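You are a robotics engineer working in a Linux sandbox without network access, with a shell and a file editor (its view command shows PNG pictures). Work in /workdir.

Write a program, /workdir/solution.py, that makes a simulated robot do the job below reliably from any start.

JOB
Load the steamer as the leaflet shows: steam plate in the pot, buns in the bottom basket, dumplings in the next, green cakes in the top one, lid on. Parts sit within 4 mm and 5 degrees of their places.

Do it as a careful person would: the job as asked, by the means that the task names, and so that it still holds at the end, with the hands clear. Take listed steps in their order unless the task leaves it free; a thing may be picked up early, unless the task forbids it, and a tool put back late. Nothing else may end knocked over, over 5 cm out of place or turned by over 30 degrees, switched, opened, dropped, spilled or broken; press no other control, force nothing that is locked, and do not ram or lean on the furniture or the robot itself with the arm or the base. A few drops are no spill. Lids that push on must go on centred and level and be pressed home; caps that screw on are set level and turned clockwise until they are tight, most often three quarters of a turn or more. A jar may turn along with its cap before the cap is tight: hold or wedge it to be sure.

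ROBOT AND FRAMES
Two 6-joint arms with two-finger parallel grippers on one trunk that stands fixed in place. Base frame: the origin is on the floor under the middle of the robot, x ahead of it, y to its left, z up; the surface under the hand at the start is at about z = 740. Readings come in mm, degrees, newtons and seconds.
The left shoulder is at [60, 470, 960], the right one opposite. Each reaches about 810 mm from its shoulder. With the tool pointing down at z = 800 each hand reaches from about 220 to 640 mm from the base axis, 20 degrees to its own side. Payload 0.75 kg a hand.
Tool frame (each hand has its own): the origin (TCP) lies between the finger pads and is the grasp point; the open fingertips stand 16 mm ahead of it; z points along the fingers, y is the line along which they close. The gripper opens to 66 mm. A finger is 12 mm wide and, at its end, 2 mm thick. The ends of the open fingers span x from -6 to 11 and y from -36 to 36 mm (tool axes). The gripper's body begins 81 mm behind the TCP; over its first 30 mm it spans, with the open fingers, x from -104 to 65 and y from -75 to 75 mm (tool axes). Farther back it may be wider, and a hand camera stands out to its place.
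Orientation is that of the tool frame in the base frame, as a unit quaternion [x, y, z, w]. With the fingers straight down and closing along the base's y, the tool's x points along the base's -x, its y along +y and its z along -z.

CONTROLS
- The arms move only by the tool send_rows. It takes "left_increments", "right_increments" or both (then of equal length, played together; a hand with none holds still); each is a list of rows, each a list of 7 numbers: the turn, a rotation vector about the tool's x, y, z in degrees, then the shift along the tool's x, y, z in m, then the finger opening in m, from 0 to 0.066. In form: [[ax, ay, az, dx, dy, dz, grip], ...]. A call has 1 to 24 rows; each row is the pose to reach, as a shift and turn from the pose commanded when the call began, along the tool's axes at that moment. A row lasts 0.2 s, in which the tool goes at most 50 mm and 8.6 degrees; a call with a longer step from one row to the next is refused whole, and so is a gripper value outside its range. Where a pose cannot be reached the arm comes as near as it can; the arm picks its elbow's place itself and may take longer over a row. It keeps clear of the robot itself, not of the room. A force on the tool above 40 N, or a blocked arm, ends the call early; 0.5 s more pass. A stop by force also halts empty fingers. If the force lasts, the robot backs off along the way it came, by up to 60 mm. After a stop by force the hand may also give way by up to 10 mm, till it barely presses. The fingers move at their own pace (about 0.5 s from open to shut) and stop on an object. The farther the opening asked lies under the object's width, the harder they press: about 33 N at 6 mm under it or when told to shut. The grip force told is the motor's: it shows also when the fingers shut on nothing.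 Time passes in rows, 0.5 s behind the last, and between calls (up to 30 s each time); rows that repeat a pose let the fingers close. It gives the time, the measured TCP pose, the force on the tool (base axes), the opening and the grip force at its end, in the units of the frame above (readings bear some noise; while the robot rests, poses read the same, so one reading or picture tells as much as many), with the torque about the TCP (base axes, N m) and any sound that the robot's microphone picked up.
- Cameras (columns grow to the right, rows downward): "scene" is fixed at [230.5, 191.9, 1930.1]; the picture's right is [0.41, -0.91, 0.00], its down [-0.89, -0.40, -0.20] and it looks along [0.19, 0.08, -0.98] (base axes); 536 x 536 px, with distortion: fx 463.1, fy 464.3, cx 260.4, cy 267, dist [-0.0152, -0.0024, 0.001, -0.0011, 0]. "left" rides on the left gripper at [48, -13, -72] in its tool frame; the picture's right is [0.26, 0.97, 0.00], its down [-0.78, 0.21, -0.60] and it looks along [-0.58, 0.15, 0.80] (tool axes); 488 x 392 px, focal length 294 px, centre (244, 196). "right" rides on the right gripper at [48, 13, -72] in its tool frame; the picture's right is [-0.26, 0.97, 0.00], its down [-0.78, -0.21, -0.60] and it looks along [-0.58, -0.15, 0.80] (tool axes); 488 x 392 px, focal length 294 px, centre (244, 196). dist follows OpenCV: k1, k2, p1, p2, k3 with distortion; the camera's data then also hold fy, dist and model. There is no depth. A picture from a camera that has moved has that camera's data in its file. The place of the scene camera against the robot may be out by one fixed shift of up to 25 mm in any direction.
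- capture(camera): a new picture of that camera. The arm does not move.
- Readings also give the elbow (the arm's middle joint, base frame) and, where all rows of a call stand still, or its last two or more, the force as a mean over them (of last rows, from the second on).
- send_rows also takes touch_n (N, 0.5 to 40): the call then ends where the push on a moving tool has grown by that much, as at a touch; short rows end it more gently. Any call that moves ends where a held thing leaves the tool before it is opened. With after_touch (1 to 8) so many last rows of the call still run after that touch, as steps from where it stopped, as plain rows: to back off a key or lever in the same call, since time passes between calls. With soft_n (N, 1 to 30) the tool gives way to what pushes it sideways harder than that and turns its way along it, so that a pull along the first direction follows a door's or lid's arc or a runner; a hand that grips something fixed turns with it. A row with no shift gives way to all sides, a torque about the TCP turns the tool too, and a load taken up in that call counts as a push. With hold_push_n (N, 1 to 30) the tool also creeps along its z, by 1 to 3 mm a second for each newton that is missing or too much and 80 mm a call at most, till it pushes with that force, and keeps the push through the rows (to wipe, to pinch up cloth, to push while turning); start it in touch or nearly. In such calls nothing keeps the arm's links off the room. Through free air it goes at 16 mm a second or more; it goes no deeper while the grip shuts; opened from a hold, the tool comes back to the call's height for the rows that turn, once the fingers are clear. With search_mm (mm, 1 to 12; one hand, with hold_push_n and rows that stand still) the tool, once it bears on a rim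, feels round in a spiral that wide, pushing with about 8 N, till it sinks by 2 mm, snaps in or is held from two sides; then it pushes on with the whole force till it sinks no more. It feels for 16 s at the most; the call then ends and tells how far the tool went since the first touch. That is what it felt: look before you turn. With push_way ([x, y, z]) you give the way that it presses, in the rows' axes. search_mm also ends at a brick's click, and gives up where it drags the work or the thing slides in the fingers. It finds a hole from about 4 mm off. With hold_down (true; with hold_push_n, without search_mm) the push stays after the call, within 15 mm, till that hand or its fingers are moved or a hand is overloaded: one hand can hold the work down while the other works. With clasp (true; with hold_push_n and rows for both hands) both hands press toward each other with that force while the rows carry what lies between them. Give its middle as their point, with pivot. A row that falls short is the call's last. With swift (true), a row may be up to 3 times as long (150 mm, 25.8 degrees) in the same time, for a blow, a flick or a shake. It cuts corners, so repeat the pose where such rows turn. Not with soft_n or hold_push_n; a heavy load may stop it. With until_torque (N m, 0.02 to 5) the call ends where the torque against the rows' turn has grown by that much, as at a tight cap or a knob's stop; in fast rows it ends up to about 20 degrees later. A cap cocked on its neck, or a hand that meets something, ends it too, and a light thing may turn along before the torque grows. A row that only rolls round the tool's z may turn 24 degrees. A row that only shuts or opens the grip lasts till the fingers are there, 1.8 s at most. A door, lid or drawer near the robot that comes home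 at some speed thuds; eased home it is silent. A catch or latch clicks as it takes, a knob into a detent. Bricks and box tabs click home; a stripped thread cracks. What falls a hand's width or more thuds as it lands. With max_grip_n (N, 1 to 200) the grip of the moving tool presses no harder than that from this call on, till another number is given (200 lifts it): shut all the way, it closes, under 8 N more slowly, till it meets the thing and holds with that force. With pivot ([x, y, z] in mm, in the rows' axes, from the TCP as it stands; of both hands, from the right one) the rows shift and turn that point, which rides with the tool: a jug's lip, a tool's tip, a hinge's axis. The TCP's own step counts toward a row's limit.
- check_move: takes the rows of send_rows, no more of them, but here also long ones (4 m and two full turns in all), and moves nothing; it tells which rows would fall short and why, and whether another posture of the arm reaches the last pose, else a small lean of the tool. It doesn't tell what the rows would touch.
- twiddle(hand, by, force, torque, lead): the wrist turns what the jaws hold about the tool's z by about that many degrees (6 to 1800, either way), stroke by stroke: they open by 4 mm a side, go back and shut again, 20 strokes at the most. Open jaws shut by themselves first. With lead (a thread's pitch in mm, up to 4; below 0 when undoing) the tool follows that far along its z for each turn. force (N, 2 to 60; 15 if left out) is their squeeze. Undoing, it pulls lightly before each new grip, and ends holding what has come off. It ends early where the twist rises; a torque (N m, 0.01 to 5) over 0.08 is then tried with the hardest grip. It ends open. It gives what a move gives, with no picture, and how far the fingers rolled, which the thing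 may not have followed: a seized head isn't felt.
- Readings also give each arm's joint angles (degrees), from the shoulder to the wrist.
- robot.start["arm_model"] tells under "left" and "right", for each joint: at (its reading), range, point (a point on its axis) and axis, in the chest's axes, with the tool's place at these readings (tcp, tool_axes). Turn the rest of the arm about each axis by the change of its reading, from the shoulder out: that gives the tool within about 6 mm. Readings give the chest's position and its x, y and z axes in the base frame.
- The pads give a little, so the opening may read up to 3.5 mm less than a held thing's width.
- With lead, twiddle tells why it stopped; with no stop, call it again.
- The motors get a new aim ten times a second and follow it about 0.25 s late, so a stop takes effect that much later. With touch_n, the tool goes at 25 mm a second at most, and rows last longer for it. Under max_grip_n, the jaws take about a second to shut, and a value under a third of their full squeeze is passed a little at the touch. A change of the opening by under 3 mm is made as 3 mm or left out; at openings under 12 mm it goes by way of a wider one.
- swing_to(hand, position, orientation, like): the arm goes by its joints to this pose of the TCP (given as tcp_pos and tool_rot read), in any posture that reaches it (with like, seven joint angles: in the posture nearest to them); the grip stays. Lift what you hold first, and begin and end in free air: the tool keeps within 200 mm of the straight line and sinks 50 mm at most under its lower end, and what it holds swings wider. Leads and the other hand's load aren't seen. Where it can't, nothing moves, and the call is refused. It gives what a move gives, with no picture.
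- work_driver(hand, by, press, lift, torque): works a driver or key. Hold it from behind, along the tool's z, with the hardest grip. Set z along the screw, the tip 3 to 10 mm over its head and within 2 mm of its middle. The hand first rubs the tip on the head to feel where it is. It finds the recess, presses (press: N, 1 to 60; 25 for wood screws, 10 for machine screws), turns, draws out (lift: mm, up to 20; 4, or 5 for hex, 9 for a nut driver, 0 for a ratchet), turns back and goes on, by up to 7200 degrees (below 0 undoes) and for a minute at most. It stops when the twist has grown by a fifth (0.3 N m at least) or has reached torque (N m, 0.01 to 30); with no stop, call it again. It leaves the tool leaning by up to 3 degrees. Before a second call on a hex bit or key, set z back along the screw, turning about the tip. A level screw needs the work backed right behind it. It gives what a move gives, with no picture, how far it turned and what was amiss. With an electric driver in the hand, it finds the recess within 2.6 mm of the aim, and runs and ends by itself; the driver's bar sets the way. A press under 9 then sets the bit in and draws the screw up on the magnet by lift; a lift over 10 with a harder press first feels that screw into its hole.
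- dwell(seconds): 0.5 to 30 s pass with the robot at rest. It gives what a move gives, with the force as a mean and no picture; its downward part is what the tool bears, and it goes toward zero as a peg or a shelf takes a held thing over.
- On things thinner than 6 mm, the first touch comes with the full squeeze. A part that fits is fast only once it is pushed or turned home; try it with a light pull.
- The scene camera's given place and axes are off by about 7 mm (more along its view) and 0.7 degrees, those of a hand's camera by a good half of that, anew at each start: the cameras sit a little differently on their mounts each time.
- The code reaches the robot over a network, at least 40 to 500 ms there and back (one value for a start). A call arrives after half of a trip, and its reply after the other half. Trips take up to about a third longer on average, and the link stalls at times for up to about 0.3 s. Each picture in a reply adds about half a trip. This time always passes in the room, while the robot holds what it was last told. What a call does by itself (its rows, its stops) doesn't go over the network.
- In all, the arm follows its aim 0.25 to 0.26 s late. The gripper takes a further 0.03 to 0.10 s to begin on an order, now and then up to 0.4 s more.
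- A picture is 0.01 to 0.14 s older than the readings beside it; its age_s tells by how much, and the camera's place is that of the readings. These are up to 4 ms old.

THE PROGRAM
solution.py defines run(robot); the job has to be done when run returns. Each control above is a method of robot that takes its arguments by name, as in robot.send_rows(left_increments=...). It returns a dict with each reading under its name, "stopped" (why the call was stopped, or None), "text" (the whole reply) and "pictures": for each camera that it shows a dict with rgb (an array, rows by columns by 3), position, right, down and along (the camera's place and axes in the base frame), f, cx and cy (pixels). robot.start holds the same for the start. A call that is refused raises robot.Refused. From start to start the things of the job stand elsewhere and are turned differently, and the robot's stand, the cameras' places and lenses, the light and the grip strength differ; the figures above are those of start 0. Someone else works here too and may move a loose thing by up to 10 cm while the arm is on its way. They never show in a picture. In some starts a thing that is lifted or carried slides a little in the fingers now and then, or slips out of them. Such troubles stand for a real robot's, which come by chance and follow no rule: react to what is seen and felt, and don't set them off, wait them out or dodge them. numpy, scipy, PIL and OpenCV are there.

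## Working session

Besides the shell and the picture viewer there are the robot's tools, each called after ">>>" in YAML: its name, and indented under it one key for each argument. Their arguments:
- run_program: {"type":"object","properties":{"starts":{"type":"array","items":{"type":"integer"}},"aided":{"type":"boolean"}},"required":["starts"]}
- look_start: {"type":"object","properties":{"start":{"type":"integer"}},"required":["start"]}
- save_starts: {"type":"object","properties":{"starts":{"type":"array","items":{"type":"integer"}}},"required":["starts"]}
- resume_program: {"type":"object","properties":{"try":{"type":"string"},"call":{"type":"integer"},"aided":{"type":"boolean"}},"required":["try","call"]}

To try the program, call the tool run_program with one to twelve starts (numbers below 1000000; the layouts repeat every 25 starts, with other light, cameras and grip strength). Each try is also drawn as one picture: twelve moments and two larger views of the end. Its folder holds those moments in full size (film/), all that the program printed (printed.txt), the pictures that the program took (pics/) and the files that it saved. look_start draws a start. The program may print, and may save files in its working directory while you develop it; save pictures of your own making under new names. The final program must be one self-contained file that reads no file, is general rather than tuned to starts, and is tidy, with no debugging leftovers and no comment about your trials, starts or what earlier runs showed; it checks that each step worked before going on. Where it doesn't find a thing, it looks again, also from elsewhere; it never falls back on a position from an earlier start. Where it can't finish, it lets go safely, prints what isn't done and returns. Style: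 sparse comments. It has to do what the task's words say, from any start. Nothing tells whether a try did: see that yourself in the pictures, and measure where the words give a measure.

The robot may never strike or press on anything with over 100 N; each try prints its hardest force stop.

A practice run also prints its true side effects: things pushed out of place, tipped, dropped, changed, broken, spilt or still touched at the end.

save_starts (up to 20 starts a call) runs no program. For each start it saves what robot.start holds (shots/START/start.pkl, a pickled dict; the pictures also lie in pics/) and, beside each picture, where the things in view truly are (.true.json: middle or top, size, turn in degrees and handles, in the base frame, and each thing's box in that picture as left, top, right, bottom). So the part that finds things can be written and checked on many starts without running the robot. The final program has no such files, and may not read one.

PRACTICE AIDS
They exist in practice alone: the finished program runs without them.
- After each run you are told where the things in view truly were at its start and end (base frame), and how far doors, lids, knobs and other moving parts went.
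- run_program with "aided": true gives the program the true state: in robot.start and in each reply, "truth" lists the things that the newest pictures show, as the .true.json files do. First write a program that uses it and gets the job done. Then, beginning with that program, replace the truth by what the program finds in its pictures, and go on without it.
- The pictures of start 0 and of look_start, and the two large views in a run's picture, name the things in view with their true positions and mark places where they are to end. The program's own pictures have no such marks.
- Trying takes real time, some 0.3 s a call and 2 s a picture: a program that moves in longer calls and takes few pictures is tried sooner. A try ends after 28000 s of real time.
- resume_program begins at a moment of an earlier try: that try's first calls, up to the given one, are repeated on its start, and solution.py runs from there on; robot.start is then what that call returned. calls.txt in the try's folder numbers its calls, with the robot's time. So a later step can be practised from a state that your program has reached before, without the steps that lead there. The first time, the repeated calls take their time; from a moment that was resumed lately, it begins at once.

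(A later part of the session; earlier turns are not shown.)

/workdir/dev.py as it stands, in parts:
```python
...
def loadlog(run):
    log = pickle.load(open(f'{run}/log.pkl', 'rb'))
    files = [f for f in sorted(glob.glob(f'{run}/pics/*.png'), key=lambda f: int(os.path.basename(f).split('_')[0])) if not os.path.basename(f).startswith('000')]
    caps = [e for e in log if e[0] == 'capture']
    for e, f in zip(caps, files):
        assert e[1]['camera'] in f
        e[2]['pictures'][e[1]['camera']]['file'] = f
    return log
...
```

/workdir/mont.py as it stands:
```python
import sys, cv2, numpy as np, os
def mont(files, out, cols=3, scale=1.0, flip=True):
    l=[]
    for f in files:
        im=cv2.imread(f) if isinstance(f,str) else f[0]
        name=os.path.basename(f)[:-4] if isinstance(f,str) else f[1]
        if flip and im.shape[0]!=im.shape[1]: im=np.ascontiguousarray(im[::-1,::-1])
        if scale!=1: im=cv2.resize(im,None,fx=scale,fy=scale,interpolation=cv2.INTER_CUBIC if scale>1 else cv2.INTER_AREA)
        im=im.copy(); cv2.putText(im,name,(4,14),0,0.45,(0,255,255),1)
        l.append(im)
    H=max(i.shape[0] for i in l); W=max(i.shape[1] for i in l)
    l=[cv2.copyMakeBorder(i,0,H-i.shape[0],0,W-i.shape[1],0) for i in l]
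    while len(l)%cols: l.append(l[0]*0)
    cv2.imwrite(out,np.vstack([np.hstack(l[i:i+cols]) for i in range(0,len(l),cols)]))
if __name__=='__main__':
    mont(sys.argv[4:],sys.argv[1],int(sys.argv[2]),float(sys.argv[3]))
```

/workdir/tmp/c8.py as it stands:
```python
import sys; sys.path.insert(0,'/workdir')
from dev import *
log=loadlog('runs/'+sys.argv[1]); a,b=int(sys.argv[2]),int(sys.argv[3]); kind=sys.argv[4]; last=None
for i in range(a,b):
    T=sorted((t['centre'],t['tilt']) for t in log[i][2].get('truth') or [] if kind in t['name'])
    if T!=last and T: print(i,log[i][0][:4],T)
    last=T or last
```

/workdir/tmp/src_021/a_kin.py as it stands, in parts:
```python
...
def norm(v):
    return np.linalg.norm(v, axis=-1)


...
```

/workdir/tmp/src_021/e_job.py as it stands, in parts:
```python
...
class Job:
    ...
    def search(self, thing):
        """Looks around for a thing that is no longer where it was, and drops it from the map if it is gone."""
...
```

View /workdir/runs/021_start51/film.png

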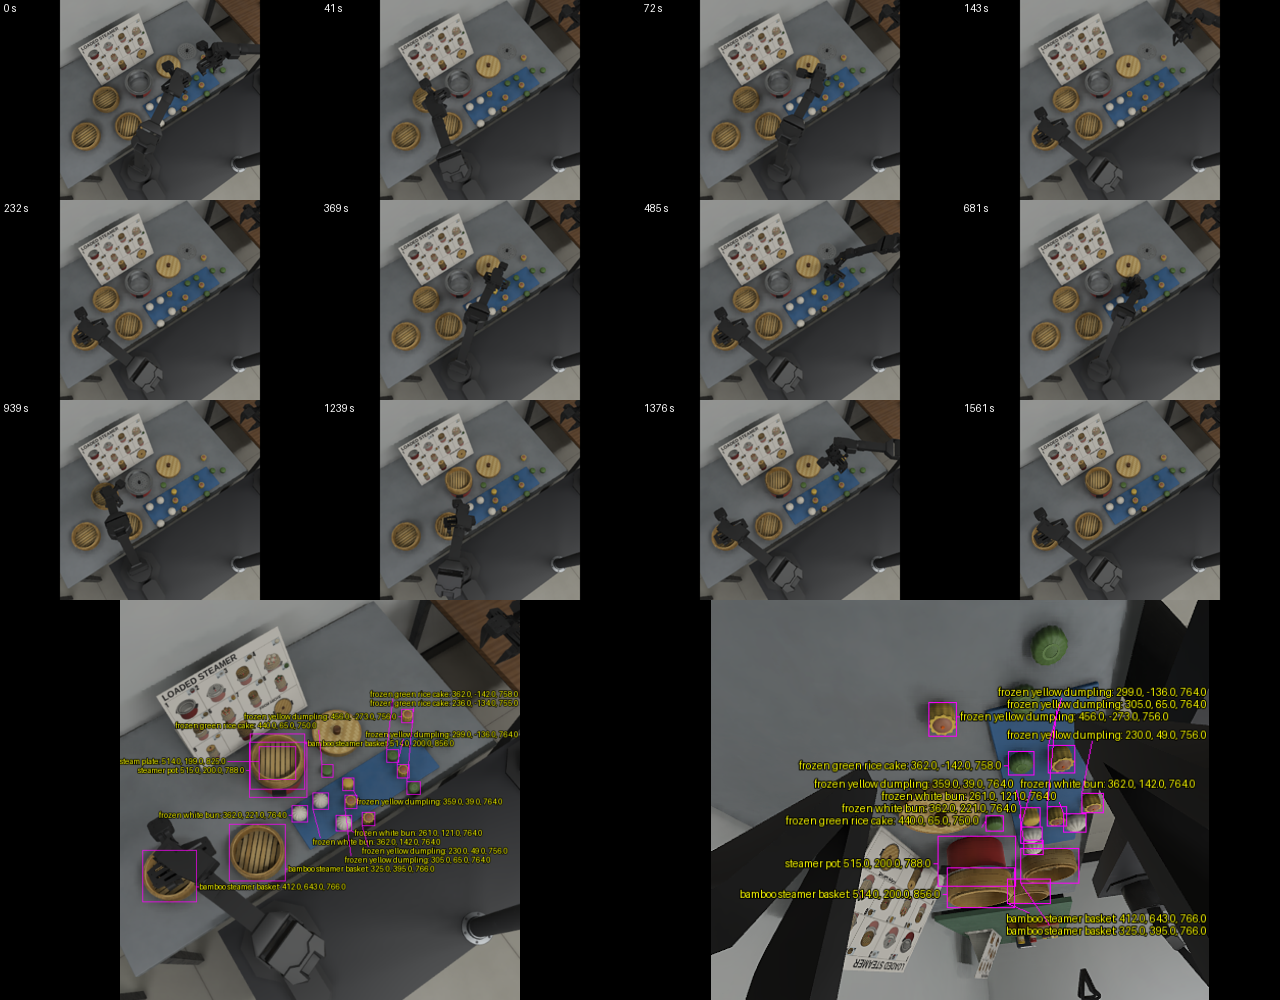

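```bash
cd /workdir; python3 tmp/c8.py 021_start51 372 392 bun; python3 - <<'E'
import sys; sys.path.insert(0,'/workdir')
from dev import *
log=loadlog('runs/021_start51')
for i in range(372,380):
    r=log[i][2]
    print(i,log[i][0], {k:(np.round(v,1) if k in('left_tcp_pos','left_gripper_width','left_grasp_force') else v) for k,v in r.items() if k in('left_tcp_pos','left_gripper_width','left_grasp_force','stopped','time')})
    if i in (376,377): print(r.get('text','')[:900]); print({k:(np.round(np.array(v)[[0,-1]],3).tolist(),len(v)) if 'incr' in k else v for k,v in log[i][1].items()})
E
grep -l 'slipped out' runs/0{17,18,19,20,21}_*/printed.txt | xargs grep -H 'slipped out' | cut -c1-120
```

```text
372 send [([233.0, 222.0, 761.0], 16), ([261.0, 121.0, 764.0], 0), ([362.0, 142.0, 764.0], 0), ([362.0, 221.0, 764.0], 0)]
374 send [([232.0, 223.0, 810.0], 16), ([261.0, 121.0, 764.0], 0), ([362.0, 142.0, 764.0], 0), ([362.0, 221.0, 764.0], 0)]
376 send [([-400.0, 533.0, 21.0], 9), ([261.0, 121.0, 764.0], 0), ([362.0, 142.0, 764.0], 0), ([362.0, 221.0, 764.0], 0)]
377 send [([-420.0, 526.0, 16.0], 0), ([261.0, 121.0, 764.0], 0), ([362.0, 142.0, 764.0], 0), ([362.0, 221.0, 764.0], 0)]
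372 send_rows {'stopped': None, 'time': 1141.0, 'left_tcp_pos': array([235.6, 218.3, 767.8]), 'left_gripper_width': np.float64(47.3), 'left_grasp_force': np.float64(3.1)}
373 send_rows {'stopped': None, 'time': 1142.6, 'left_tcp_pos': array([235.6, 218.3, 767.8]), 'left_gripper_width': np.float64(47.3), 'left_grasp_force': np.float64(3.3)}
374 send_rows {'stopped': None, 'time': 1145.7, 'left_tcp_pos': array([234.4, 218.7, 816.9]), 'left_gripper_width': np.float64(47.3), 'left_grasp_force': np.float64(3.3)}
375 capture {'stopped': None}
376 send_rows {'stopped': 'stopped in row 11 (left hand): the held thing left the tool; the commanded pose is now the measured one', 'time': 1151.5, 'left_tcp_pos': array([296.3, 225.3, 846.7]), 'left_gripper_width': np.float64(19.2), 'left_grasp_force': np.float64(0.0)}
time: 1151.5
left_tcp_pos: [296.3, 225.3, 846.7]
left_tool_rot: [0.918, 0.39, -0.068, -0.035]
left_force: [1.0, 0.0, 0.2]
left_moment: [0.02, 0.04, 0.0]
left_gripper_width: 19.2
left_grasp_force: 0.0
left_joint angles: [42.8, 14.4, 0.0, 115.2, 6.4, 57.3, -95.0]
left_elbow: [157.0, 380.0, 1236.1]
right_tcp_pos: [393.7, -477.9, 1017.7]
right_tool_rot: [0.715, -0.683, -0.109, -0.104]
right_force: [-0.2, 0.3, -0.1]
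right_moment: [0.02, 0.01, 0.0]
right_gripper_width: 66.0
right_grasp_force: 0.1
right_joint angles: [-11.3, -2.2, 0.0, 102.6, 16.8, 84.1, -106.3]
right_elbow: [106.9, -479.0, 1262.0]
left joints allow a turn about the tool's z of: [80.0, -270.0]
chest position: [0.0, 0.0, 960.0]
chest axes: [[1.0, 0.0, 0.0], [0.0, 1.0, 0.0], [0.0, 0.0, 1.0]]
heard: thud, thud, thud
stopped in row 11 (left hand): the held thing left the tool; the commanded pose is now the measured one
{'left_increments': ([[-0.316, 1.511, -2.192, 0.005, 0.001, -0.006, 0.0], [-31.066, 26.02, -119.215, 0.094, -0.027, -0.144, 0.0]], 23)}
377 send_rows {'stopped': None, 'time': 1153.5, 'left_tcp_pos': array([296.1, 225.2, 846.7]), 'left_gripper_width': np.float64(54.8), 'left_grasp_force': np.float64(0.1)}
time: 1153.5
left_tcp_pos: [296.1, 225.2, 846.7]
left_tool_rot: [0.918, 0.389, -0.068, -0.035]
left_force: [0.0, -0.2, -1.4]
left_mean force: [0.47, -0.25, -0.05]
left_moment: [-0.03, -0.01, 0.05]
left_gripper_width: 54.8
left_grasp_force: 0.1
left_joint angles: [42.9, 14.4, 0.0, 115.3, 6.4, 57.3, -95.0]
left_elbow: [157.0, 380.0, 1236.1]
right_tcp_pos: [393.7, -477.9, 1017.7]
right_tool_rot: [0.715, -0.683, -0.109, -0.104]
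right_force: [0.2, -0.1, 0.3]
right_mean force: [0.18, -0.41, -0.01]
right_moment: [-0.01, 0.01, 0.03]
right_gripper_width: 66.0
right_grasp_force: 0.1
right_joint angles: [-11.3, -2.2, 0.0, 102.6, 16.8, 84.1, -106.3]
right_elbow: [106.9, -479.0, 1262.0]
left joints allow a turn about the tool's z of: [80.0, -270.0]
chest position: [0.0, 0.0, 960.0]
chest axes: [[1.0, 0.0, 0.0], [0.0, 1.0, 0.0], [0.0, 0.0, 1.0]]
{'left_increments': ([[0.0, 0.0, 0.0, 0.0, 0.0, 0.0, 0.055], [0.0, 0.0, 0.0, 0.0, 0.0, 0.0, 0.055]], 3)}
378 send_rows {'stopped': None, 'time': 1156.9, 'left_tcp_pos': array([296.6, 224.5, 901.5]), 'left_gripper_width': np.float64(54.8), 'left_grasp_force': np.float64(0.1)}
379 send_rows {'stopped': None, 'time': 1159.6, 'left_tcp_pos': array([323.8, 253.4, 953.8]), 'left_gripper_width': np.float64(65.8), 'left_grasp_force': np.float64(0.1)}
runs/018_start12/printed.txt:trying again: the cake slipped out of the fingers
runs/018_start41/printed.txt:trying again: the bun slipped out of the fingers
runs/018_start41/printed.txt:trying again: the dumpling slipped out of the fingers
runs/018_start47/printed.txt:trying again: the dumpling slipped out of the fingers
runs/018_start47/printed.txt:trying again: the dumpling slipped out of the fingers
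runs/020_start0/printed.txt:cake (the cake slipped out of the fingers) | r@330 25.00:0/1 d6
runs/020_start4/printed.txt:dumpling (the dumpling slipped out of the fingers) |
runs/021_start50/printed.txt:trying again: the cake slipped out of the fingers
runs/021_start50/printed.txt:trying again: the cake slipped out of the fingers
runs/021_start51/printed.txt:trying again: the basket slipped out of the fingers
runs/021_start52/printed.txt:(the bun slipped out of the fingers)
runs/021_start52/printed.txt:trying again: the dumpling slipped out of the fingers
runs/021_start53/printed.txt:trying again: the basket slipped out of the fingers
runs/021_start53/printed.txt:trying again: the basket slipped out of the fingers
runs/021_start53/printed.txt:trying again: the cake slipped out of the fingers
runs/021_start56/printed.txt:trying again: the bun slipped out of the fingers
runs/021_start59/printed.txt:trying again: the cake slipped out of the fingersgrep: runs/017_*/printed.txt: No such file or directory
```

```bash
cd /workdir; cat src/c_arm.py src/d_room.py
```

```text
# ---------------------------------------------------------------- one arm

# Friction holds a joint within a band about its sagged command. Degrees, and degrees per m of lever.
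SAG = np.array([[0, -.26, .2, 0, .05, 0], [0, 3.6, .15, 6.4, 4.3, 0]])
BAND = np.array([[.15, .13, .31, .11, .14, .18], [0, 2., .24, 1.3, 1.3, 0]])


class Arm:
    def __init__(self, robot, hand):
        self.robot, self.hand = robot, hand
        self.other = self.load = self.grasp = self.taken_at = None
        self.cal, self.shift, self.bias = np.zeros(12), np.zeros(3), np.zeros(6)
        self.grey = np.full(3, 115.)
        self.note(robot.start)
        self.aim, self.opening = self.q, OPEN

    def note(self, reply):
        q = np.radians(np.array(reply[self.hand + '_joint angles'])[[0, 1, 3, 4, 5, 6]])
        q[[0, 3, 5]] *= -SIDE[self.hand]
        fine = inverse(self.hand, np.array(reply[self.hand + '_tcp_pos']), forward(self.hand, q)[1])
        self.q = fine if np.abs(fine - q).max() < .005 else q
        self.width = reply[self.hand + '_gripper_width']

    def pose(self, q=None):
        """Where the tool really is at these joint readings."""
        pos, rot = forward(self.hand, (self.q if q is None else q) + np.radians(self.cal[:6]))
        return pos + self.shift, rot

    def joints(self, pos, rot):
        return inverse(self.hand, pos - self.shift, rot) - np.radians(self.cal[:6])

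    def carried(self, load):
        """Where a thing is that is given in the tool's frame."""
        pos, rot = self.pose()
        return Thing(load.kind, pos + rot @ load.pos, rot @ load.axis)

    def mount(self):
        return CAM_POS[self.hand] + self.cal[6:9], turn(self.cal[9:]) @ CAM_ROT[self.hand]

    def camera(self, q):
        (pos, rot), (at, axes) = self.pose(q), self.mount()
        return pos + rot @ at, rot @ axes

    def unhidden(self, width):
        """Mask of the pixels that the fingers leave free."""
        mask = np.ones(SIZE[::-1], np.uint8)
        for finger in fingers(FINGER_HULL, width):
            cv2.fillConvexPoly(mask, cv2.convexHull(project(finger, *self.mount()).round().astype(np.int32)), 0)
        return cv2.erode(mask, np.ones((7, 7)), borderValue=0)

    def look(self):
        return View(self, self.robot.capture(camera=self.hand)['pictures'][self.hand])

    def swing(self, q):
        pos, rot = forward(self.hand, q)
        self.command(q, self.robot.swing_to, hand=self.hand, position=pos.tolist(),
                     orientation=Rot.from_matrix(rot).as_quat().tolist())

    def command(self, aim, control, **arguments):
        try:
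            reply = control(**arguments)
        except self.robot.Refused as refusal:
            raise Trouble(refusal)
        self.aim = aim
        for arm in (self, self.other):
            arm.note(reply)
            if reply['stopped']:
                arm.aim, arm.bias = arm.q, np.zeros(6)
        if self.load and (self.width < 5 or 'left the tool' in (reply['stopped'] or '')):
            raise Slip('the %s slipped out of the fingers' % self.load.kind)
        if reply['stopped']:
            raise Trouble('the %s arm was %s' % (self.hand, reply['stopped'].split(';')[0]))
        if 'out of reach' in reply['text']:
            self.bias = np.zeros(6)
            self.aim = self.q - self.play(self.q)[0]
            raise Trouble('the %s arm fell short' % self.hand)

    def play(self, q):
        """How far the joints sag at this posture, and half the width of their friction band."""
        _, wrist, rot = links(self.hand, q + np.vstack([np.zeros(6), np.eye(6)]) / 1000)
        height = wrist[:, 2] + rot[:, 2, 2] * HAND / 2
        lever = height[0] - height[1:]
        return np.radians(SAG[0] + SAG[1] * lever) + self.bias, np.radians(BAND[0] + BAND[1] * abs(lever))

    def strides(self, path, mm, degrees):
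        pos, rot = forward(self.hand, path)
        angle = Rot.from_matrix(np.swapaxes(rot[:-1], 1, 2) @ rot[1:]).magnitude()
        angle = np.degrees(np.maximum(angle, np.abs(np.diff(path, axis=0)).max(1)))
        return np.maximum(norm(np.diff(pos, axis=0)) / mm, angle / degrees) + 1e-6

    def follow(self, path, pace=30., touching=False):
        """Runs along joint waypoints, leading by the friction band, and ends with the command in its middle."""
        path = np.vstack([self.q, path])
        along = np.r_[0, np.cumsum(self.strides(path, pace, 3 + pace / 10))]
        n = int(np.ceil(along[-1])) + 1
        speed = np.minimum(1, np.minimum(np.arange(1, n + 1) / 2.5, np.arange(n, 0, -1) / 3.5))
        at = np.cumsum(speed) / speed.sum() * along[-1]
        steps, aims = np.transpose([np.interp(at, along, joint) for joint in path.T]), []
        for q, earlier in zip(steps, np.vstack([path[[0] * 4], steps])):
            sag, band = self.play(q)
            aims.append(q - sag + np.clip(4 * (q - earlier), -band, band))
        self.send(aims + aims[-1:] * 3 + [path[-1] - sag])
        if not touching:
            self.bias += np.clip(.3 * (self.q - path[-1]), -.003, .003)
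        dbg('   follow', self.hand, n, self.pose()[0] - self.pose(path[-1])[0], np.degrees(self.q - path[-1]), self.width, np.degrees(self.bias))

    def line(self, pos, rot, pace=12.):
        """Moves the tool straight to this pose."""
        here, now = self.pose()
        share = np.linspace(0, 1, 9)[1:, None]
        swing = Rot.from_matrix(rot @ now.T).as_rotvec(degrees=True)
        path = self.joints(here + share * (pos - here), turn(share * swing) @ now)
        if not in_range(path[-1], np.radians(5)):
            raise Trouble('a pose is out of reach')
        self.follow(path, pace)

    def raised(self, q, height):
        """These joints with the tool lifted by the shoulder alone."""
        return q - np.eye(6)[1] * height / norm((forward(self.hand, q)[0] - shoulder(self.hand))[:2])

    def settle(self, q, within, point=np.zeros(3)):
        """Corrects till a point that rides with the tool is that close to where these joints put it."""
        goal, axes = self.pose(q)
        for _ in range(5):
            pos, rot = self.pose()
            if norm((pos - goal + (rot - axes) @ point) * [1, 1, .3]) < within:
                break
            self.follow([q], 12.)

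    def lower(self, height):
        self.follow([self.raised(self.q, -height)], 4., touching=True)

    def set_fingers(self, opening, **options):
        self.opening = opening
        for _ in range(4):
            before = self.width
            self.send([self.aim] * 3, **options)
            if abs(self.width - before) < .5 or abs(self.width - opening) < 1:
                break

    def send(self, aims, **options):
        aims = np.vstack([self.aim, aims])
        parts = np.ceil(self.strides(aims, 46., 8.)).astype(int)
        aims = np.vstack([np.linspace(a, b, n + 1)[1:] for a, b, n in zip(aims, aims[1:], parts)])
        for batch in np.array_split(aims, int(np.ceil(len(aims) / 24))):
            (start, axes), (pos, rot) = forward(self.hand, self.aim), forward(self.hand, batch)
            rows = np.c_[Rot.from_matrix(axes.T @ rot).as_rotvec(degrees=True),
                         (pos - start) @ axes / 1000, np.full(len(batch), self.opening / 1000)]
            self.command(batch[-1], self.robot.send_rows, **{self.hand + '_increments': rows.tolist()}, **options)


# ---------------------------------------------------------------- the room and what fits in it

def finger_points():
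    back = np.r_[0:53:6.5, 60, 70, 82]
    middle, half = 3 - .05 * back, np.minimum(6 + .33 * back, 31)
    inner, outer = .1 * back, np.minimum(2 + .42 * back, 27)
    return np.vstack([np.c_[middle + k * half, y, 16.5 - back]
                      for k, y in ((-1, inner), (1, inner), (-1, outer), (0, outer), (1, outer))])


FINGER_POINTS = finger_points()
HAND_BALLS = np.array([(x, y, -91, 15) for x in (-16, 8) for y in range(-63, 64, 21)]
                      + [(47, -13, -84, 13), (47, 13, -84, 13), (53, 0, -95, 14), (30, 0, -98, 16)]
                      + [(x, 0, -116, 25) for x in (-91, -65, -40)] + [(0, 0, z, 33) for z in (-125, -160, -200)], float)
# Front and top of the robot's stand, with the distance that the arms keep from it.
PLATFORM = 178., 852.


def body(arm, q, width, load=None):
    """Centres and radii of balls that cover the hand, its load and the forearm."""
    elbow, wrist, rot = links(arm.hand, q + np.radians(arm.cal[:6]))
    points = np.vstack(fingers(FINGER_POINTS, width) + ([] if load is None else [load.put(load.shape.skin)]))
    balls = np.vstack([np.c_[points, np.zeros(len(points))], HAND_BALLS])
    hand = wrist[:, None] + (balls[:, :3] + UP * HAND) @ np.swapaxes(rot, 1, 2)
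    fore = wrist[:, None] + (elbow - wrist)[:, None] * np.linspace(.15, 1, 6)[:, None]
    return np.concatenate([hand, fore], 1) + arm.shift, np.r_[balls[:, 3], [42] * 6]


class Room:
    def __init__(self):
        self.things = []
        self.board = self.leaflet = self.extent = None

    def but(self, *things):
        return [t for t in self.things if t not in things]

    def off_board(self, points):
        if self.board is None:
            return np.full(points.shape[:-1], 999.)
        centre, axes, half = self.board
        return box(*np.moveaxis(abs((points[..., :2] - centre) @ axes) - half, -1, 0))

    def off_leaflet(self, points):
        if self.leaflet is None:
            return np.full(points.shape[:-1], 999.)
        normal, offset, middle = self.leaflet
        return box(points @ normal - offset, np.maximum(abs(points[..., 1] - middle) - 250, points[..., 2] - TABLE - 300))

    def level(self, points):
        return TABLE + BOARD * (self.off_board(points) < 0)

    def gaps(self, points, radii, things):
        """For each set of balls, its distance to each obstacle."""
        x, z = points[..., 0], points[..., 2]
        gaps = [z - self.level(points) + np.where(radii > 0, -10, 4),
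                box(x - PLATFORM[0], z - PLATFORM[1]), self.off_leaflet(points) - 8]
        gaps = list((np.array(gaps) - radii).min(2))
        for thing in things:
            close = norm(points - thing.middle) - radii < np.hypot(thing.shape.radius, thing.shape.height / 2) + 45
            if close.any():
                near = np.full((len(thing.shape.solids),) + close.shape, 45.)
                near[:, close] = thing.distances(points[close]) - np.broadcast_to(radii, close.shape)[close]
                gaps.extend(near.min(2))
                if thing.kind == 'pot':
                    gaps.append((box(norm((points - thing.pos)[..., :2]) - 102, abs(z - thing.pos[2] - 70) - 5) - radii).min(1) + 2)
        return np.array(gaps)

    def rate(self, arm, pos, rot, ways, width, things, margin=0., load=None):
        """Cost of tool poses, each with the straight ways into it: infinite where out of reach."""
        shape, ways = pos.shape[:-1], [np.broadcast_to(w, pos.shape).reshape(-1, 3) for w in ways]
        pos, rot = pos.reshape(-1, 3), rot.reshape(-1, 3, 3)
        q = np.array([arm.joints(pos + way, rot) for way in [0] + ways])
        ok, cost = in_range(q).all(0), np.full(len(pos), np.inf)
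        if ok.any():
            q = q[:, ok]
            swept = [q[0]] + [q[0] + (end - q[0]) * k for end in q[1:] for k in (.4, 1)]
            gaps = self.gaps(*body(arm, np.vstack(swept), width, load), things)
            gaps = gaps.reshape(len(gaps), len(swept), -1).min(1) - margin
            d = np.degrees(q)
            cost[ok] = (10 * np.exp(-np.maximum(gaps, -30) / 3).sum(0)
                        + (1.5 * ramp(d[..., 2], 45, 29) + 3 * ramp(d[..., 4], 35, 12)
                           + (d[..., 3] / 80) ** 2 + (d[..., 5] / 130) ** 2).max(0))
        return cost.reshape(shape)

    def route(self, arm, goal, things):
        """Joint waypoints to the goal that keep the hand and its load clear."""
        def stations(q):
            pos, rot = arm.pose(q)
            inward = unit((shoulder(arm.hand) - pos) * [1, 1, 0])
            ways = [0 * UP] + [turn(UP * angle) @ inward * back for back in (50, 110, 180) for angle in (0, 50, -50)]
            near = arm.joints(np.array([pos + UP * up + way for up in (0, 40, 80, 130, 190, 260) for way in ways]), rot)[1:]
            return np.vstack([q, near[in_range(near)]])

        def length(a, b):
            return np.hypot(norm(arm.pose(a)[0] - arm.pose(b)[0]), 80 * norm(a - b))

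        def clearance(path):
            return self.gaps(*body(arm, path, max(arm.width, arm.opening), arm.load), things).min(0)

        @functools.lru_cache(None)
        def shortfall(a, b):
            path = np.linspace(nodes[a], nodes[b], int(length(nodes[a], nodes[b]) / 15) + 2)
            wanted = np.minimum(ends[0] + .25 * length(path, arm.q), ends[1] + .25 * length(path, goal))
            return max((np.minimum(wanted - 3, 24) - clearance(path)).max(), 0) if len(path) > 2 else 0.

        ends = clearance(np.array([arm.q, goal]))
        outs, ins = stations(arm.q), stations(goal)
        nodes, best = np.vstack([outs, ins]), (np.inf, np.inf, None)
        total = length(outs, arm.q)[:, None] + length(outs[:, None], ins) + length(ins, goal)
        for i, j in zip(*np.unravel_index(np.argsort(total, axis=None), total.shape)):
            lack, legs = 0., [(0, i), (len(outs) + j, len(outs)), (i, len(outs) + j)]
            for leg in legs:
                if total[i, j] + 60 * lack < best[0]:
                    lack = max(lack, shortfall(*leg))
            if total[i, j] + 60 * lack < best[0]:
                best = total[i, j] + 60 * lack, lack, (legs[0], legs[2], legs[1])
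        dbg('   route', best[2], float(best[1]), ends, shortfall.cache_info().misses)
        if best[1] > 15:
            raise Trouble('no clear way for the %s arm' % arm.hand)
        return np.vstack([np.linspace(nodes[a], nodes[b], 9)[1:] for a, b in best[2]])


def find_board(views):
    like, count = colour_map(views, 'blue', TABLE + BOARD)
    blue = cv2.morphologyEx(((like > .5) & (count > .5)).astype(np.uint8), cv2.MORPH_OPEN, np.ones((5, 5)))
    if blue.sum() < 1000:
        return None
    centre, size, angle = cv2.minAreaRect(GRID[blue > 0][:, :2].astype(np.float32))
    return np.array(centre), about(2, np.radians(angle))[:2, :2], np.array(size) / 2 + CELL / 2


def find_leaflet(points, pot):
    rel = points - pot.pos
    points = points[(rel[:, 2] > 40) & (rel[:, 0] > 110) & (rel[:, 0] < 420) & (abs(rel[:, 1]) < 320)]
    if len(points) < 12:
        return None
    middle = np.median(points, axis=0)
    rel = points - middle
    a, b, c = least_squares(lambda v: np.r_[rel[:, 0] - rel[:, 1:] @ v[:2] - v[2], 20 * v[:2]], [0, .5, 0],
                            loss='cauchy', f_scale=4).x
    normal = unit(np.array([-1, a, b]))
    return normal, normal @ (middle + [c, 0, 0]), np.mean(np.percentile(points[:, 1], [5, 95]))


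# ---------------------------------------------------------------- grasps

PINCH = np.array([3., 0., 9.])
# Radius and height of the spot that is pinched, its width, the force.
GRIPS = {'plate': (0, 13.5, 17, 25), 'lid': (0, 35, 25, 30), 'basket': (76.5, 29, 12, 40),
         'bun': (0, 13, 49, 4), 'dumpling': (0, 16, 35, 4), 'cake': (0, 13, 38, 4)}
YAWS = np.arange(0, 360, 10.)
APPROACH, LIFT = 45., 50.


def tumbled(thing):
    return thing.kind in FOOD and thing.tilt > 40


def grasps(thing):
    """Tool poses in the thing's own frame, and a cost for each."""
    radius, height = GRIPS[thing.kind][:2]
    lean, side = np.arange(-12, 55, 6.), 0
    if radius:
        lean, side = np.array(list(itertools.product(np.arange(-18, 19, 6.), (1, -1)))).T
    cost = (lean / (8 if radius else 28)) ** 2
    if tumbled(thing):
        lean = np.arange(-174, 181, 6.)
        lean = lean[abs(abs(lean) - thing.tilt) < 58]
        height, cost = min(height, thing.shape.height - height), 0 * lean
    rot = tool(0, lean)
    return np.outer(side, [0, radius, 0]) + UP * height - rot @ PINCH, rot, cost


def tipped(shape, pos, rot, tip):
    """These tool poses once the thing is tipped about the fingers' line, so that they stand steeper."""
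    if not tip:
        return pos, rot
    lean = np.degrees(np.arctan2(-rot[:, 2, 0], -rot[:, 2, 2]))
    spin = turn(rot[..., 1] * np.where(lean > 6, tip, -tip)[:, None])
    return np.einsum('gij,gj->gi', spin, pos) - np.outer((spin[:, 2] @ shape.dome.T).min(1), UP), spin @ rot


def around(thing, pos, rot, yaws):
    """Tool poses for each of these grasps, turned about the thing's axis by each yaw."""
    spin = upright(thing.axis) @ about(2, np.radians(yaws))
    return thing.pos + np.einsum('yij,gj->gyi', spin, pos), spin @ rot[:, None]


def heading(rot):
    return np.degrees(np.arctan2(-rot[..., 0, 1], rot[..., 1, 1]))


def between(a, b):
    return np.degrees(Rot.from_matrix(np.swapaxes(a, -1, -2) @ b).magnitude())
```

```bash
cd /workdir; ls runs | sed 's/_start.*//' | uniq -c | tr '\n' ' '; cat dev.py | head -60; cat > tmp/slips.py <<'E'
import sys,glob,os; sys.path.insert(0,'/workdir')
from dev import *
import re
for run in sorted(glob.glob('runs/0*')):
    if not os.path.exists(run+'/log.pkl'): continue
    try: txt=open(run+'/notes.txt').read()
    except: continue
    if 'slipped out' not in txt: continue
    log=loadlog(run)
    for m in re.finditer(r'(\d+) failed: the (\w+) slipped out',txt):
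        i=int(m.group(1))-1; kind=m.group(2)
        g=[int(x) for x in re.findall(r'(\d+) grasped',txt) if int(x)<=i+1][-1]
        r=log[i][2]
        hand=[k for k in log[i][1] if 'incr' in k][0].split('_')[0]
        p0=np.array(log[g-1][2][hand+'_tcp_pos']); p=np.array(r[hand+'_tcp_pos'])
        f=re.search(r'\n\d+ found \[([^\]]*)\] ([\d.]+)',txt[m.end():m.end()+6000])
        fp=np.array(f.group(1).split(),float) if f else None
        print(run[5:],kind,'dt %.1f'%(r['time']-log[g-1][2]['time']),'rise %.0f'%(p[2]-p0[2]),'travel %.0f'%np.linalg.norm((p-p0)[:2]),'at',p.round(), 'rolled',None if fp is None else (fp-p)[:2].round(), f and f.group(2))
E
python3 tmp/slips.py
```

```text
      1 003       2 004       4 005       1 006       1 007       1 008      12 009       3 010       3 011       1 012      12 013       6 014      12 015      10 016       1 017      10 018       6 019       6 020      10 021 """Offline helpers: load the sources and recorded runs."""
import glob, pickle, json, sys, os, time
import numpy as np, cv2
np.set_printoptions(precision=2, suppress=True, linewidth=200)
from mont import mont
SRC = sorted(glob.glob('/workdir/src/[a-y]_*.py'))
for _f in SRC: exec(compile(open(_f).read(), _f, 'exec'))
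def loadlog(run):
    log = pickle.load(open(f'{run}/log.pkl', 'rb'))
    files = [f for f in sorted(glob.glob(f'{run}/pics/*.png'), key=lambda f: int(os.path.basename(f).split('_')[0])) if not os.path.basename(f).startswith('000')]
    caps = [e for e in log if e[0] == 'capture']
    for e, f in zip(caps, files):
        assert e[1]['camera'] in f
        e[2]['pictures'][e[1]['camera']]['file'] = f
    return log
def withrgb(p):
    return dict(p, rgb=np.ascontiguousarray(cv2.imread(p['file'])[..., ::-1]))
class Fake:
    def __init__(s, log): s.start = log[0][2]
def survey(run):
    log = loadlog(run); out = {}
    for h in ('left', 'right'):
        a = Arm(Fake(log), h)
        out[h] = a, [View(a, withrgb(e[2]['pictures'][h])) for e in log if e[0] == 'capture' and e[1]['camera'] == h]
    truth = {(t['name'], tuple(t['centre'])): t for e in log for t in e[2].get('truth') or []}
    return out, list(truth.values())
def draw(view, things, k=1., crop=None):
    im = cv2.resize(view.rgb[..., ::-1], None, fx=k, fy=k, interpolation=cv2.INTER_CUBIC).copy()
    for t in things:
        if unit(t.middle - view.pos) @ view.axes[:, 2] < .3: continue
        for pts, col, own in curves(t, view):
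            px = view.project(pts); ok = sample(view.free, px) > .9
            if ok.any(): ok[ok] = ~hidden(pts[ok], view.pos, [o for o in things if o is not t] + [t] * own)
            for p in (px[ok] + .5) * k - .5: cv2.circle(im, tuple((p * 16).astype(int)), 14, (255, 0, 255) if col else (0, 255, 255), -1, cv2.LINE_AA, 4)
    if crop is not None:
        c = ((view.project(crop[0][None])[0] + .5) * k).astype(int); r = crop[1]
        im = cv2.getRectSubPix(im, (2 * r, 2 * r), tuple(map(float, c)))
    return np.ascontiguousarray(im[::-1, ::-1])
KIND = lambda n: [k for k in ('pot', 'plate', 'basket', 'lid', 'bun', 'dumpling', 'cake', 'board') if k in n][0]
class End(BaseException): pass
class Replay:
    class Refused(Exception): pass
    def __init__(s, run, stop=None):
        s.log = loadlog(run); s.start = s.log[0][2]; s.i = 1; s.stop = stop or len(s.log)
    def __getattr__(s, name):
        def call(**k):
            if s.i >= s.stop or s.log[s.i][0] != name: raise End('%d %s' % (s.i, name))
            r = dict(s.log[s.i][2]); s.i += 1
            if 'refused' in r: raise s.Refused(r['refused'])
            if r.get('pictures'): r['pictures'] = {h: withrgb(p) for h, p in r['pictures'].items()}
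            return r
        return call
def replay(run, stop=None, fn='load'):
    r = Replay(run, stop); job = Job(r)
    try: getattr(job, fn)()
    except End as e: print('end', e)
    except Trouble as e: print('trouble', e)
    return job
def spy_fits(run, stop=None):
    """Replays a run; returns job and list of (call index, guess, views, others, kwargs, result)."""
014_start1 lid dt 6.1 rise 309 travel 110 at [ 464.   45. 1092.] rolled [ 29. -20.] 0.23
014_start1 lid dt 2.7 rise 53 travel 1 at [513.  -2. 836.] rolled [-6. 11.] 0.27
015_start10 bun dt 3.0 rise 49 travel 0 at [395.  25. 816.] rolled [10.  6.] 8.04
015_start13 cake dt 7.1 rise 48 travel 86 at [403.  68. 822.] rolled [-4. -4.] 0.85
015_start2 cake dt 6.1 rise 57 travel 116 at [320. -83. 820.] rolled [-1. 28.] 1.37
015_start23 dumpling dt 4.0 rise 51 travel 1 at [390. -16. 818.] rolled [-2. -7.] 0.72
015_start8 bun dt 2.8 rise 49 travel 3 at [363. 187. 816.] rolled [-10. -25.] 6.48
015_start8 cake dt 5.9 rise 158 travel 133 at [524.  39. 921.] rolled [ -44. -267.] 10.32
015_start8 cake dt 3.8 rise 52 travel 0 at [ 619.  228. 1000.] rolled [  2. -12.] 1.08
016_start1 dumpling dt 2.5 rise 50 travel 1 at [316. -24. 818.] rolled [-0.  6.] 1.43
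016_start1 cake dt 6.3 rise 122 travel 88 at [346.  -5. 898.] rolled [-11. -39.] 175.85
016_start10 basket dt 2.5 rise 52 travel 3 at [644. 453. 831.] rolled [  7. -79.] 0.83
016_start10 cake dt 3.0 rise 48 travel 0 at [ 488. -221.  823.] rolled [ 0. -2.] 20.38
016_start11 basket dt 2.8 rise 48 travel 1 at [612. 520. 827.] rolled [-32. -56.] 0.66
016_start11 bun dt 2.7 rise 51 travel 1 at [558. 292. 917.] rolled [ 9. -1.] 37.57
016_start17 basket dt 2.5 rise 50 travel 0 at [618. 389. 828.] rolled [-26. -73.] 0.48
016_start17 cake dt 5.6 rise 48 travel 121 at [335. -84. 818.] rolled [  7. -26.] 0.69
016_start17 cake dt 2.7 rise 49 travel 1 at [ 392. -292.  820.] rolled [ 12. -18.] 1.29
016_start17 cake dt 2.8 rise 51 travel 0 at [ 408. -308.  823.] rolled [-11.   9.] 0.79
016_start20 basket dt 2.9 rise 46 travel 1 at [621. 451. 820.] rolled [-45. -70.] 0.25
018_start12 cake dt 6.5 rise 49 travel 148 at [338. -51. 819.] rolled [ 18. -66.] 0.87
018_start41 bun dt 3.1 rise 49 travel 1 at [408. 125. 817.] rolled [ -4. -43.] 15.65
018_start41 dumpling dt 2.5 rise 56 travel 2 at [418. -97. 834.] rolled [21. 31.] 91.19
018_start47 dumpling dt 6.5 rise 232 travel 51 at [392.  79. 995.] rolled [ 91. -38.] 178.63
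018_start47 dumpling dt 3.3 rise 45 travel 5 at [276. 108. 823.] rolled [27. -8.] 93.78
020_start0 cake dt 11.8 rise 52 travel 12 at [ 378. -118.  823.] rolled [-74. 112.] 83.76
020_start4 dumpling dt 3.1 rise 49 travel 3 at [428. -10. 840.] rolled [-13.   4.] 0.17
021_start50 cake dt 2.7 rise 53 travel 3 at [305. -51. 829.] rolled [-3.  4.] 1.77
021_start50 cake dt 2.8 rise 56 travel 1 at [ 356. -130.  840.] rolled [ 0. 12.] 1.48
021_start51 basket dt 2.6 rise 49 travel 0 at [482. 399. 828.] rolled [66. 35.] 0.45
021_start51 bun dt 8.9 rise 79 travel 61 at [296. 225. 847.] rolled None None
021_start52 bun dt 2.7 rise 47 travel 3 at [401. 328. 818.] rolled [10.  4.] 4.89
021_start52 dumpling dt 2.4 rise 48 travel 1 at [ 335. -264.  812.] rolled [ 8. -1.] 0.84
021_start53 basket dt 2.1 rise 45 travel 1 at [348. 341. 824.] rolled [66.  5.] 0.42
021_start53 basket dt 2.3 rise 48 travel 0 at [396. 639. 826.] rolled [ 63. -28.] 0.42
021_start53 cake dt 3.3 rise 50 travel 1 at [ 565. -382.  815.] rolled [ -3. -24.] 0.96
021_start56 bun dt 5.1 rise 125 travel 102 at [388.  64. 895.] rolled [ 67. -82.] 35.82
021_start59 cake dt 6.8 rise 58 travel 210 at [361. -44. 822.] rolled [103. -93.] 2.28
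```

```bash
cd /workdir; python3 tmp/ev3.py runs/021_start5[02-9] 2>&1 | cut -c1-200 | tail -30; grep -v '   follow\|   route\|refit\|  plan\|  load\|  lean' runs/021_start52/notes.txt | sed -n '24,110p' | cut -c1-150
```

```text
021_start50  | bun n4 meas 1.2 B 2.4 P 1.5 | dum n5 meas 2.1 B 3.2 P 4.0 | cak n2 meas 2.2 B 1.2 P 1.1
021_start52  | bun n4 meas 1.1 B 1.1 P 1.7 | dum n5 meas 1.6 B 2.7 P 2.3 | cak n3 meas 2.1 B 2.3 P 1.8
021_start53  | bun n4 meas 2.3 B 2.8 P 2.1 | dum n5 meas 2.5 B 2.7 P 2.1 | cak n3 meas 1.7 B 2.8 P 1.6
021_start54  | bun n4 meas 1.7 B 2.4 P 1.5 | dum n5 meas 1.9 B 2.7 P 1.9 | cak n2 meas 1.8 B 1.5 P 2.3
021_start55  | bun n4 meas 2.0 B 2.1 P 3.1 | dum n5 meas 1.8 B 1.7 P 1.8 | cak n4 meas 2.5 B 2.1 P 3.3
021_start56  | bun n4 meas 2.0 B 1.8 P 1.8 | dum n5 meas 2.5 B 2.8 P 3.1 | cak n4 meas 1.7 B 2.4 P 2.4
021_start57  | bun n4 meas 2.6 B 2.1 P 2.1 | dum n5 meas 1.7 B 1.5 P 2.3 | cak n2 meas 1.3 B 2.1 P 2.7
021_start58  | bun n4 meas 2.8 B 2.4 P 1.6 | dum n5 meas 1.4 B 2.7 P 2.2 | cak n3 meas 1.8 B 2.9 P 2.7
021_start59  | bun n4 meas 1.9 B 1.5 P 2.7 | dum n5 meas 1.9 B 2.2 P 2.4 | cak n3 meas 1.2 B 1.9 P 2.4
69 thing cake [ 430.8 -107.4  758.6] 1.60 0.90 163 None
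69 thing cake [362.3 -67.4 759.5] 0.70 0.89 88 None
69 thing cake [ 354.9 -194.3  752.1] 2.50 0.88 88 None
69   relay bun 95 2.00 21.08 left [414. 336. 748.] []
69   relay bun 95 12.00 13.61 left [414. 336. 748.] []
69 TRANSFER left bun [413.3 332.1 748. ] [414. 336. 748.] 95
78 grasped bun 46.80 [ 2.  -0.3 -0.6]
79 failed: the bun slipped out of the fingers
81 SEARCH bun [410.  333.6 748. ]
85 found [411.  331.8 763.9] 4.89 0.93 96
91   pleats True 65.27
91 examined [411.3 332.3 764. ] 4.53 0.79 144
91   relay dumpling 95 2.00 9.48 right [474. -12. 740.] []
91   relay dumpling 95 12.00 8.45 right [474. -12. 740.] []
91 TRANSFER right dumpling [487.3 -29.9 738.1] [474. -12. 740.] 95
100 grasped dumpling 34.20 [-4.2 -2.6 -2.8]
102   put 2.95
107   down [ 2.1  0.5 24.9] 94.96
109 SEARCH dumpling [476.1 -11.5 764.9]
113 found [483.4 -18.8 755.8] 87.95 0.63 116
119 examined [482.2 -19.2 756.7] 89.94 0.51 174
119   relay dumpling 170 2.00 9.02 left [414.  36. 748.] []
119   relay dumpling 170 12.00 7.88 left [474. -12. 740.] []
119 TRANSFER left dumpling [475.2  -5.7 756.6] [414.  36. 748.] 170
131 grasped dumpling 34.20 [-3.   1.5 -0.3]
132   put 1.08
135   down [ 1.  -0.3 38.7] 170.20
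137 SEARCH dumpling [415.   35.7 786.7]
141 found [409.1  31.9 767.2] 177.66 0.90 96
147 examined [409.8  33.1 769.6] 175.67 0.26 144
149 found [409.1  31.9 767.2] 177.66 0.60 144
155 examined [409.1  31.9 767.2] 177.66 0.00 144
166   pot [571.9 307.9 738.7] [-0.1  0.4 -0. ] 0.89 854 [[-56.0, 161.0, 303.0], [-154.0, 74.0, 315.0], [-142.0, -94.0, 318.0]]
167   wall [1.4 7.4 0. ]
167   handle 150.00 [0.3 0. ]
167 SLIDE [-28.3  33.7   0. ] 536.94 500.36
167   relay plate 0.00 0.00 28.75 right [414.  72. 748.] ['cake']
167   relay cake 0.00 0.00 8.57 left [474. 168. 740.] []
167 TRANSFER left cake [414.9 111.3 749.9] [474. 168. 740.] 0.00
176 grasped cake 38.40 [-1.4 -0.2 -5.5]
178   put 0.11
182   down [ 0.5 -1.9  1.9] 0.38
184 TRANSFER right plate [609.3 -79.7 738. ] [414.  72. 748.] 0.00
193 grasped plate 17.10 [-4.5 -1.  -3.8]
195   put 0.12
199   down [ 7.7  2.6 15.8] 1.81
200 failed: something is in the way of the plate
204 SEARCH plate [609.  -82.9 740. ]
208 found [608.9 -83.  749.5] 0.65 0.84 256
214 examined [608.8 -83.  749.1] 0.30 0.83 363
214   relay plate 0.00 0.00 22.83 right [414.  72. 748.] []
214 TRANSFER right plate [608.8 -83.  738.1] [414.  72. 748.] 0.00
222 grasped plate 17.10 [-1.8 -0.9 -2.4]
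224   put 0.44
228   down [ 4.7  4.  14.6] 1.71
229 failed: something is in the way of the plate
233 SEARCH plate [613.1 -84.1 740. ]
237 found [613.4 -85.1 749.4] 0.92 0.83 256
243 examined [613.6 -85.1 748.9] 0.51 0.85 364
243   relay plate 0.00 0.00 23.03 right [414.  72. 748.] []
243 TRANSFER right plate [613.5 -85.1 737.9] [414.  72. 748.] 0.00
251 grasped plate 17.10 [ 0.9 -1.5  0.4]
253   put 1.46
257   down [ 8.1  3.2 12.4] 1.37
258 failed: something is in the way of the plate
262 SEARCH plate [615.3 -82.9 740. ]
266 found [613.7 -83.5 748.9] 0.67 0.85 249
272 examined [613.6 -83.6 749. ] 0.32 0.82 362
272   relay plate 0.00 0.00 22.94 right [414.  72. 748.] []
272 TRANSFER right plate [613.5 -83.6 738. ] [414.  72. 748.] 0.00
281 grasped plate 17.10 [ 0.6 -1.1 -2.1]
283   put 0.63
287   down [ 5.5  2.2 12.1] 0.83
288 failed: something is in the way of the plate
292 SEARCH plate [612.5 -85.7 740. ]
296 found [614.1 -85.  749.2] 0.58 0.84 256
302 examined [614.3 -85.  748.9] 0.27 0.83 367
302   relay plate 0.00 0.00 23.00 right [414.  72. 748.] []
302 TRANSFER right plate [614.3 -85.  737.9] [414.  72. 748.] 0.00
311 grasped plate 17.10 [-0.7 -2.1 -0.7]
313   put 1.79
317   down [ 1.1  0.2 -0.5] 0.35
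319 TRANSFER left plate [414.  72. 748.] [572.2 308.  812.7] 0.00
330 grasped plate 17.10 [1.1 0.4 0.1]
332 INJECT [-42.3  73.2   0. ]
332   put 2.66
334   wall [ 43.1 -71.7   0. ]
```

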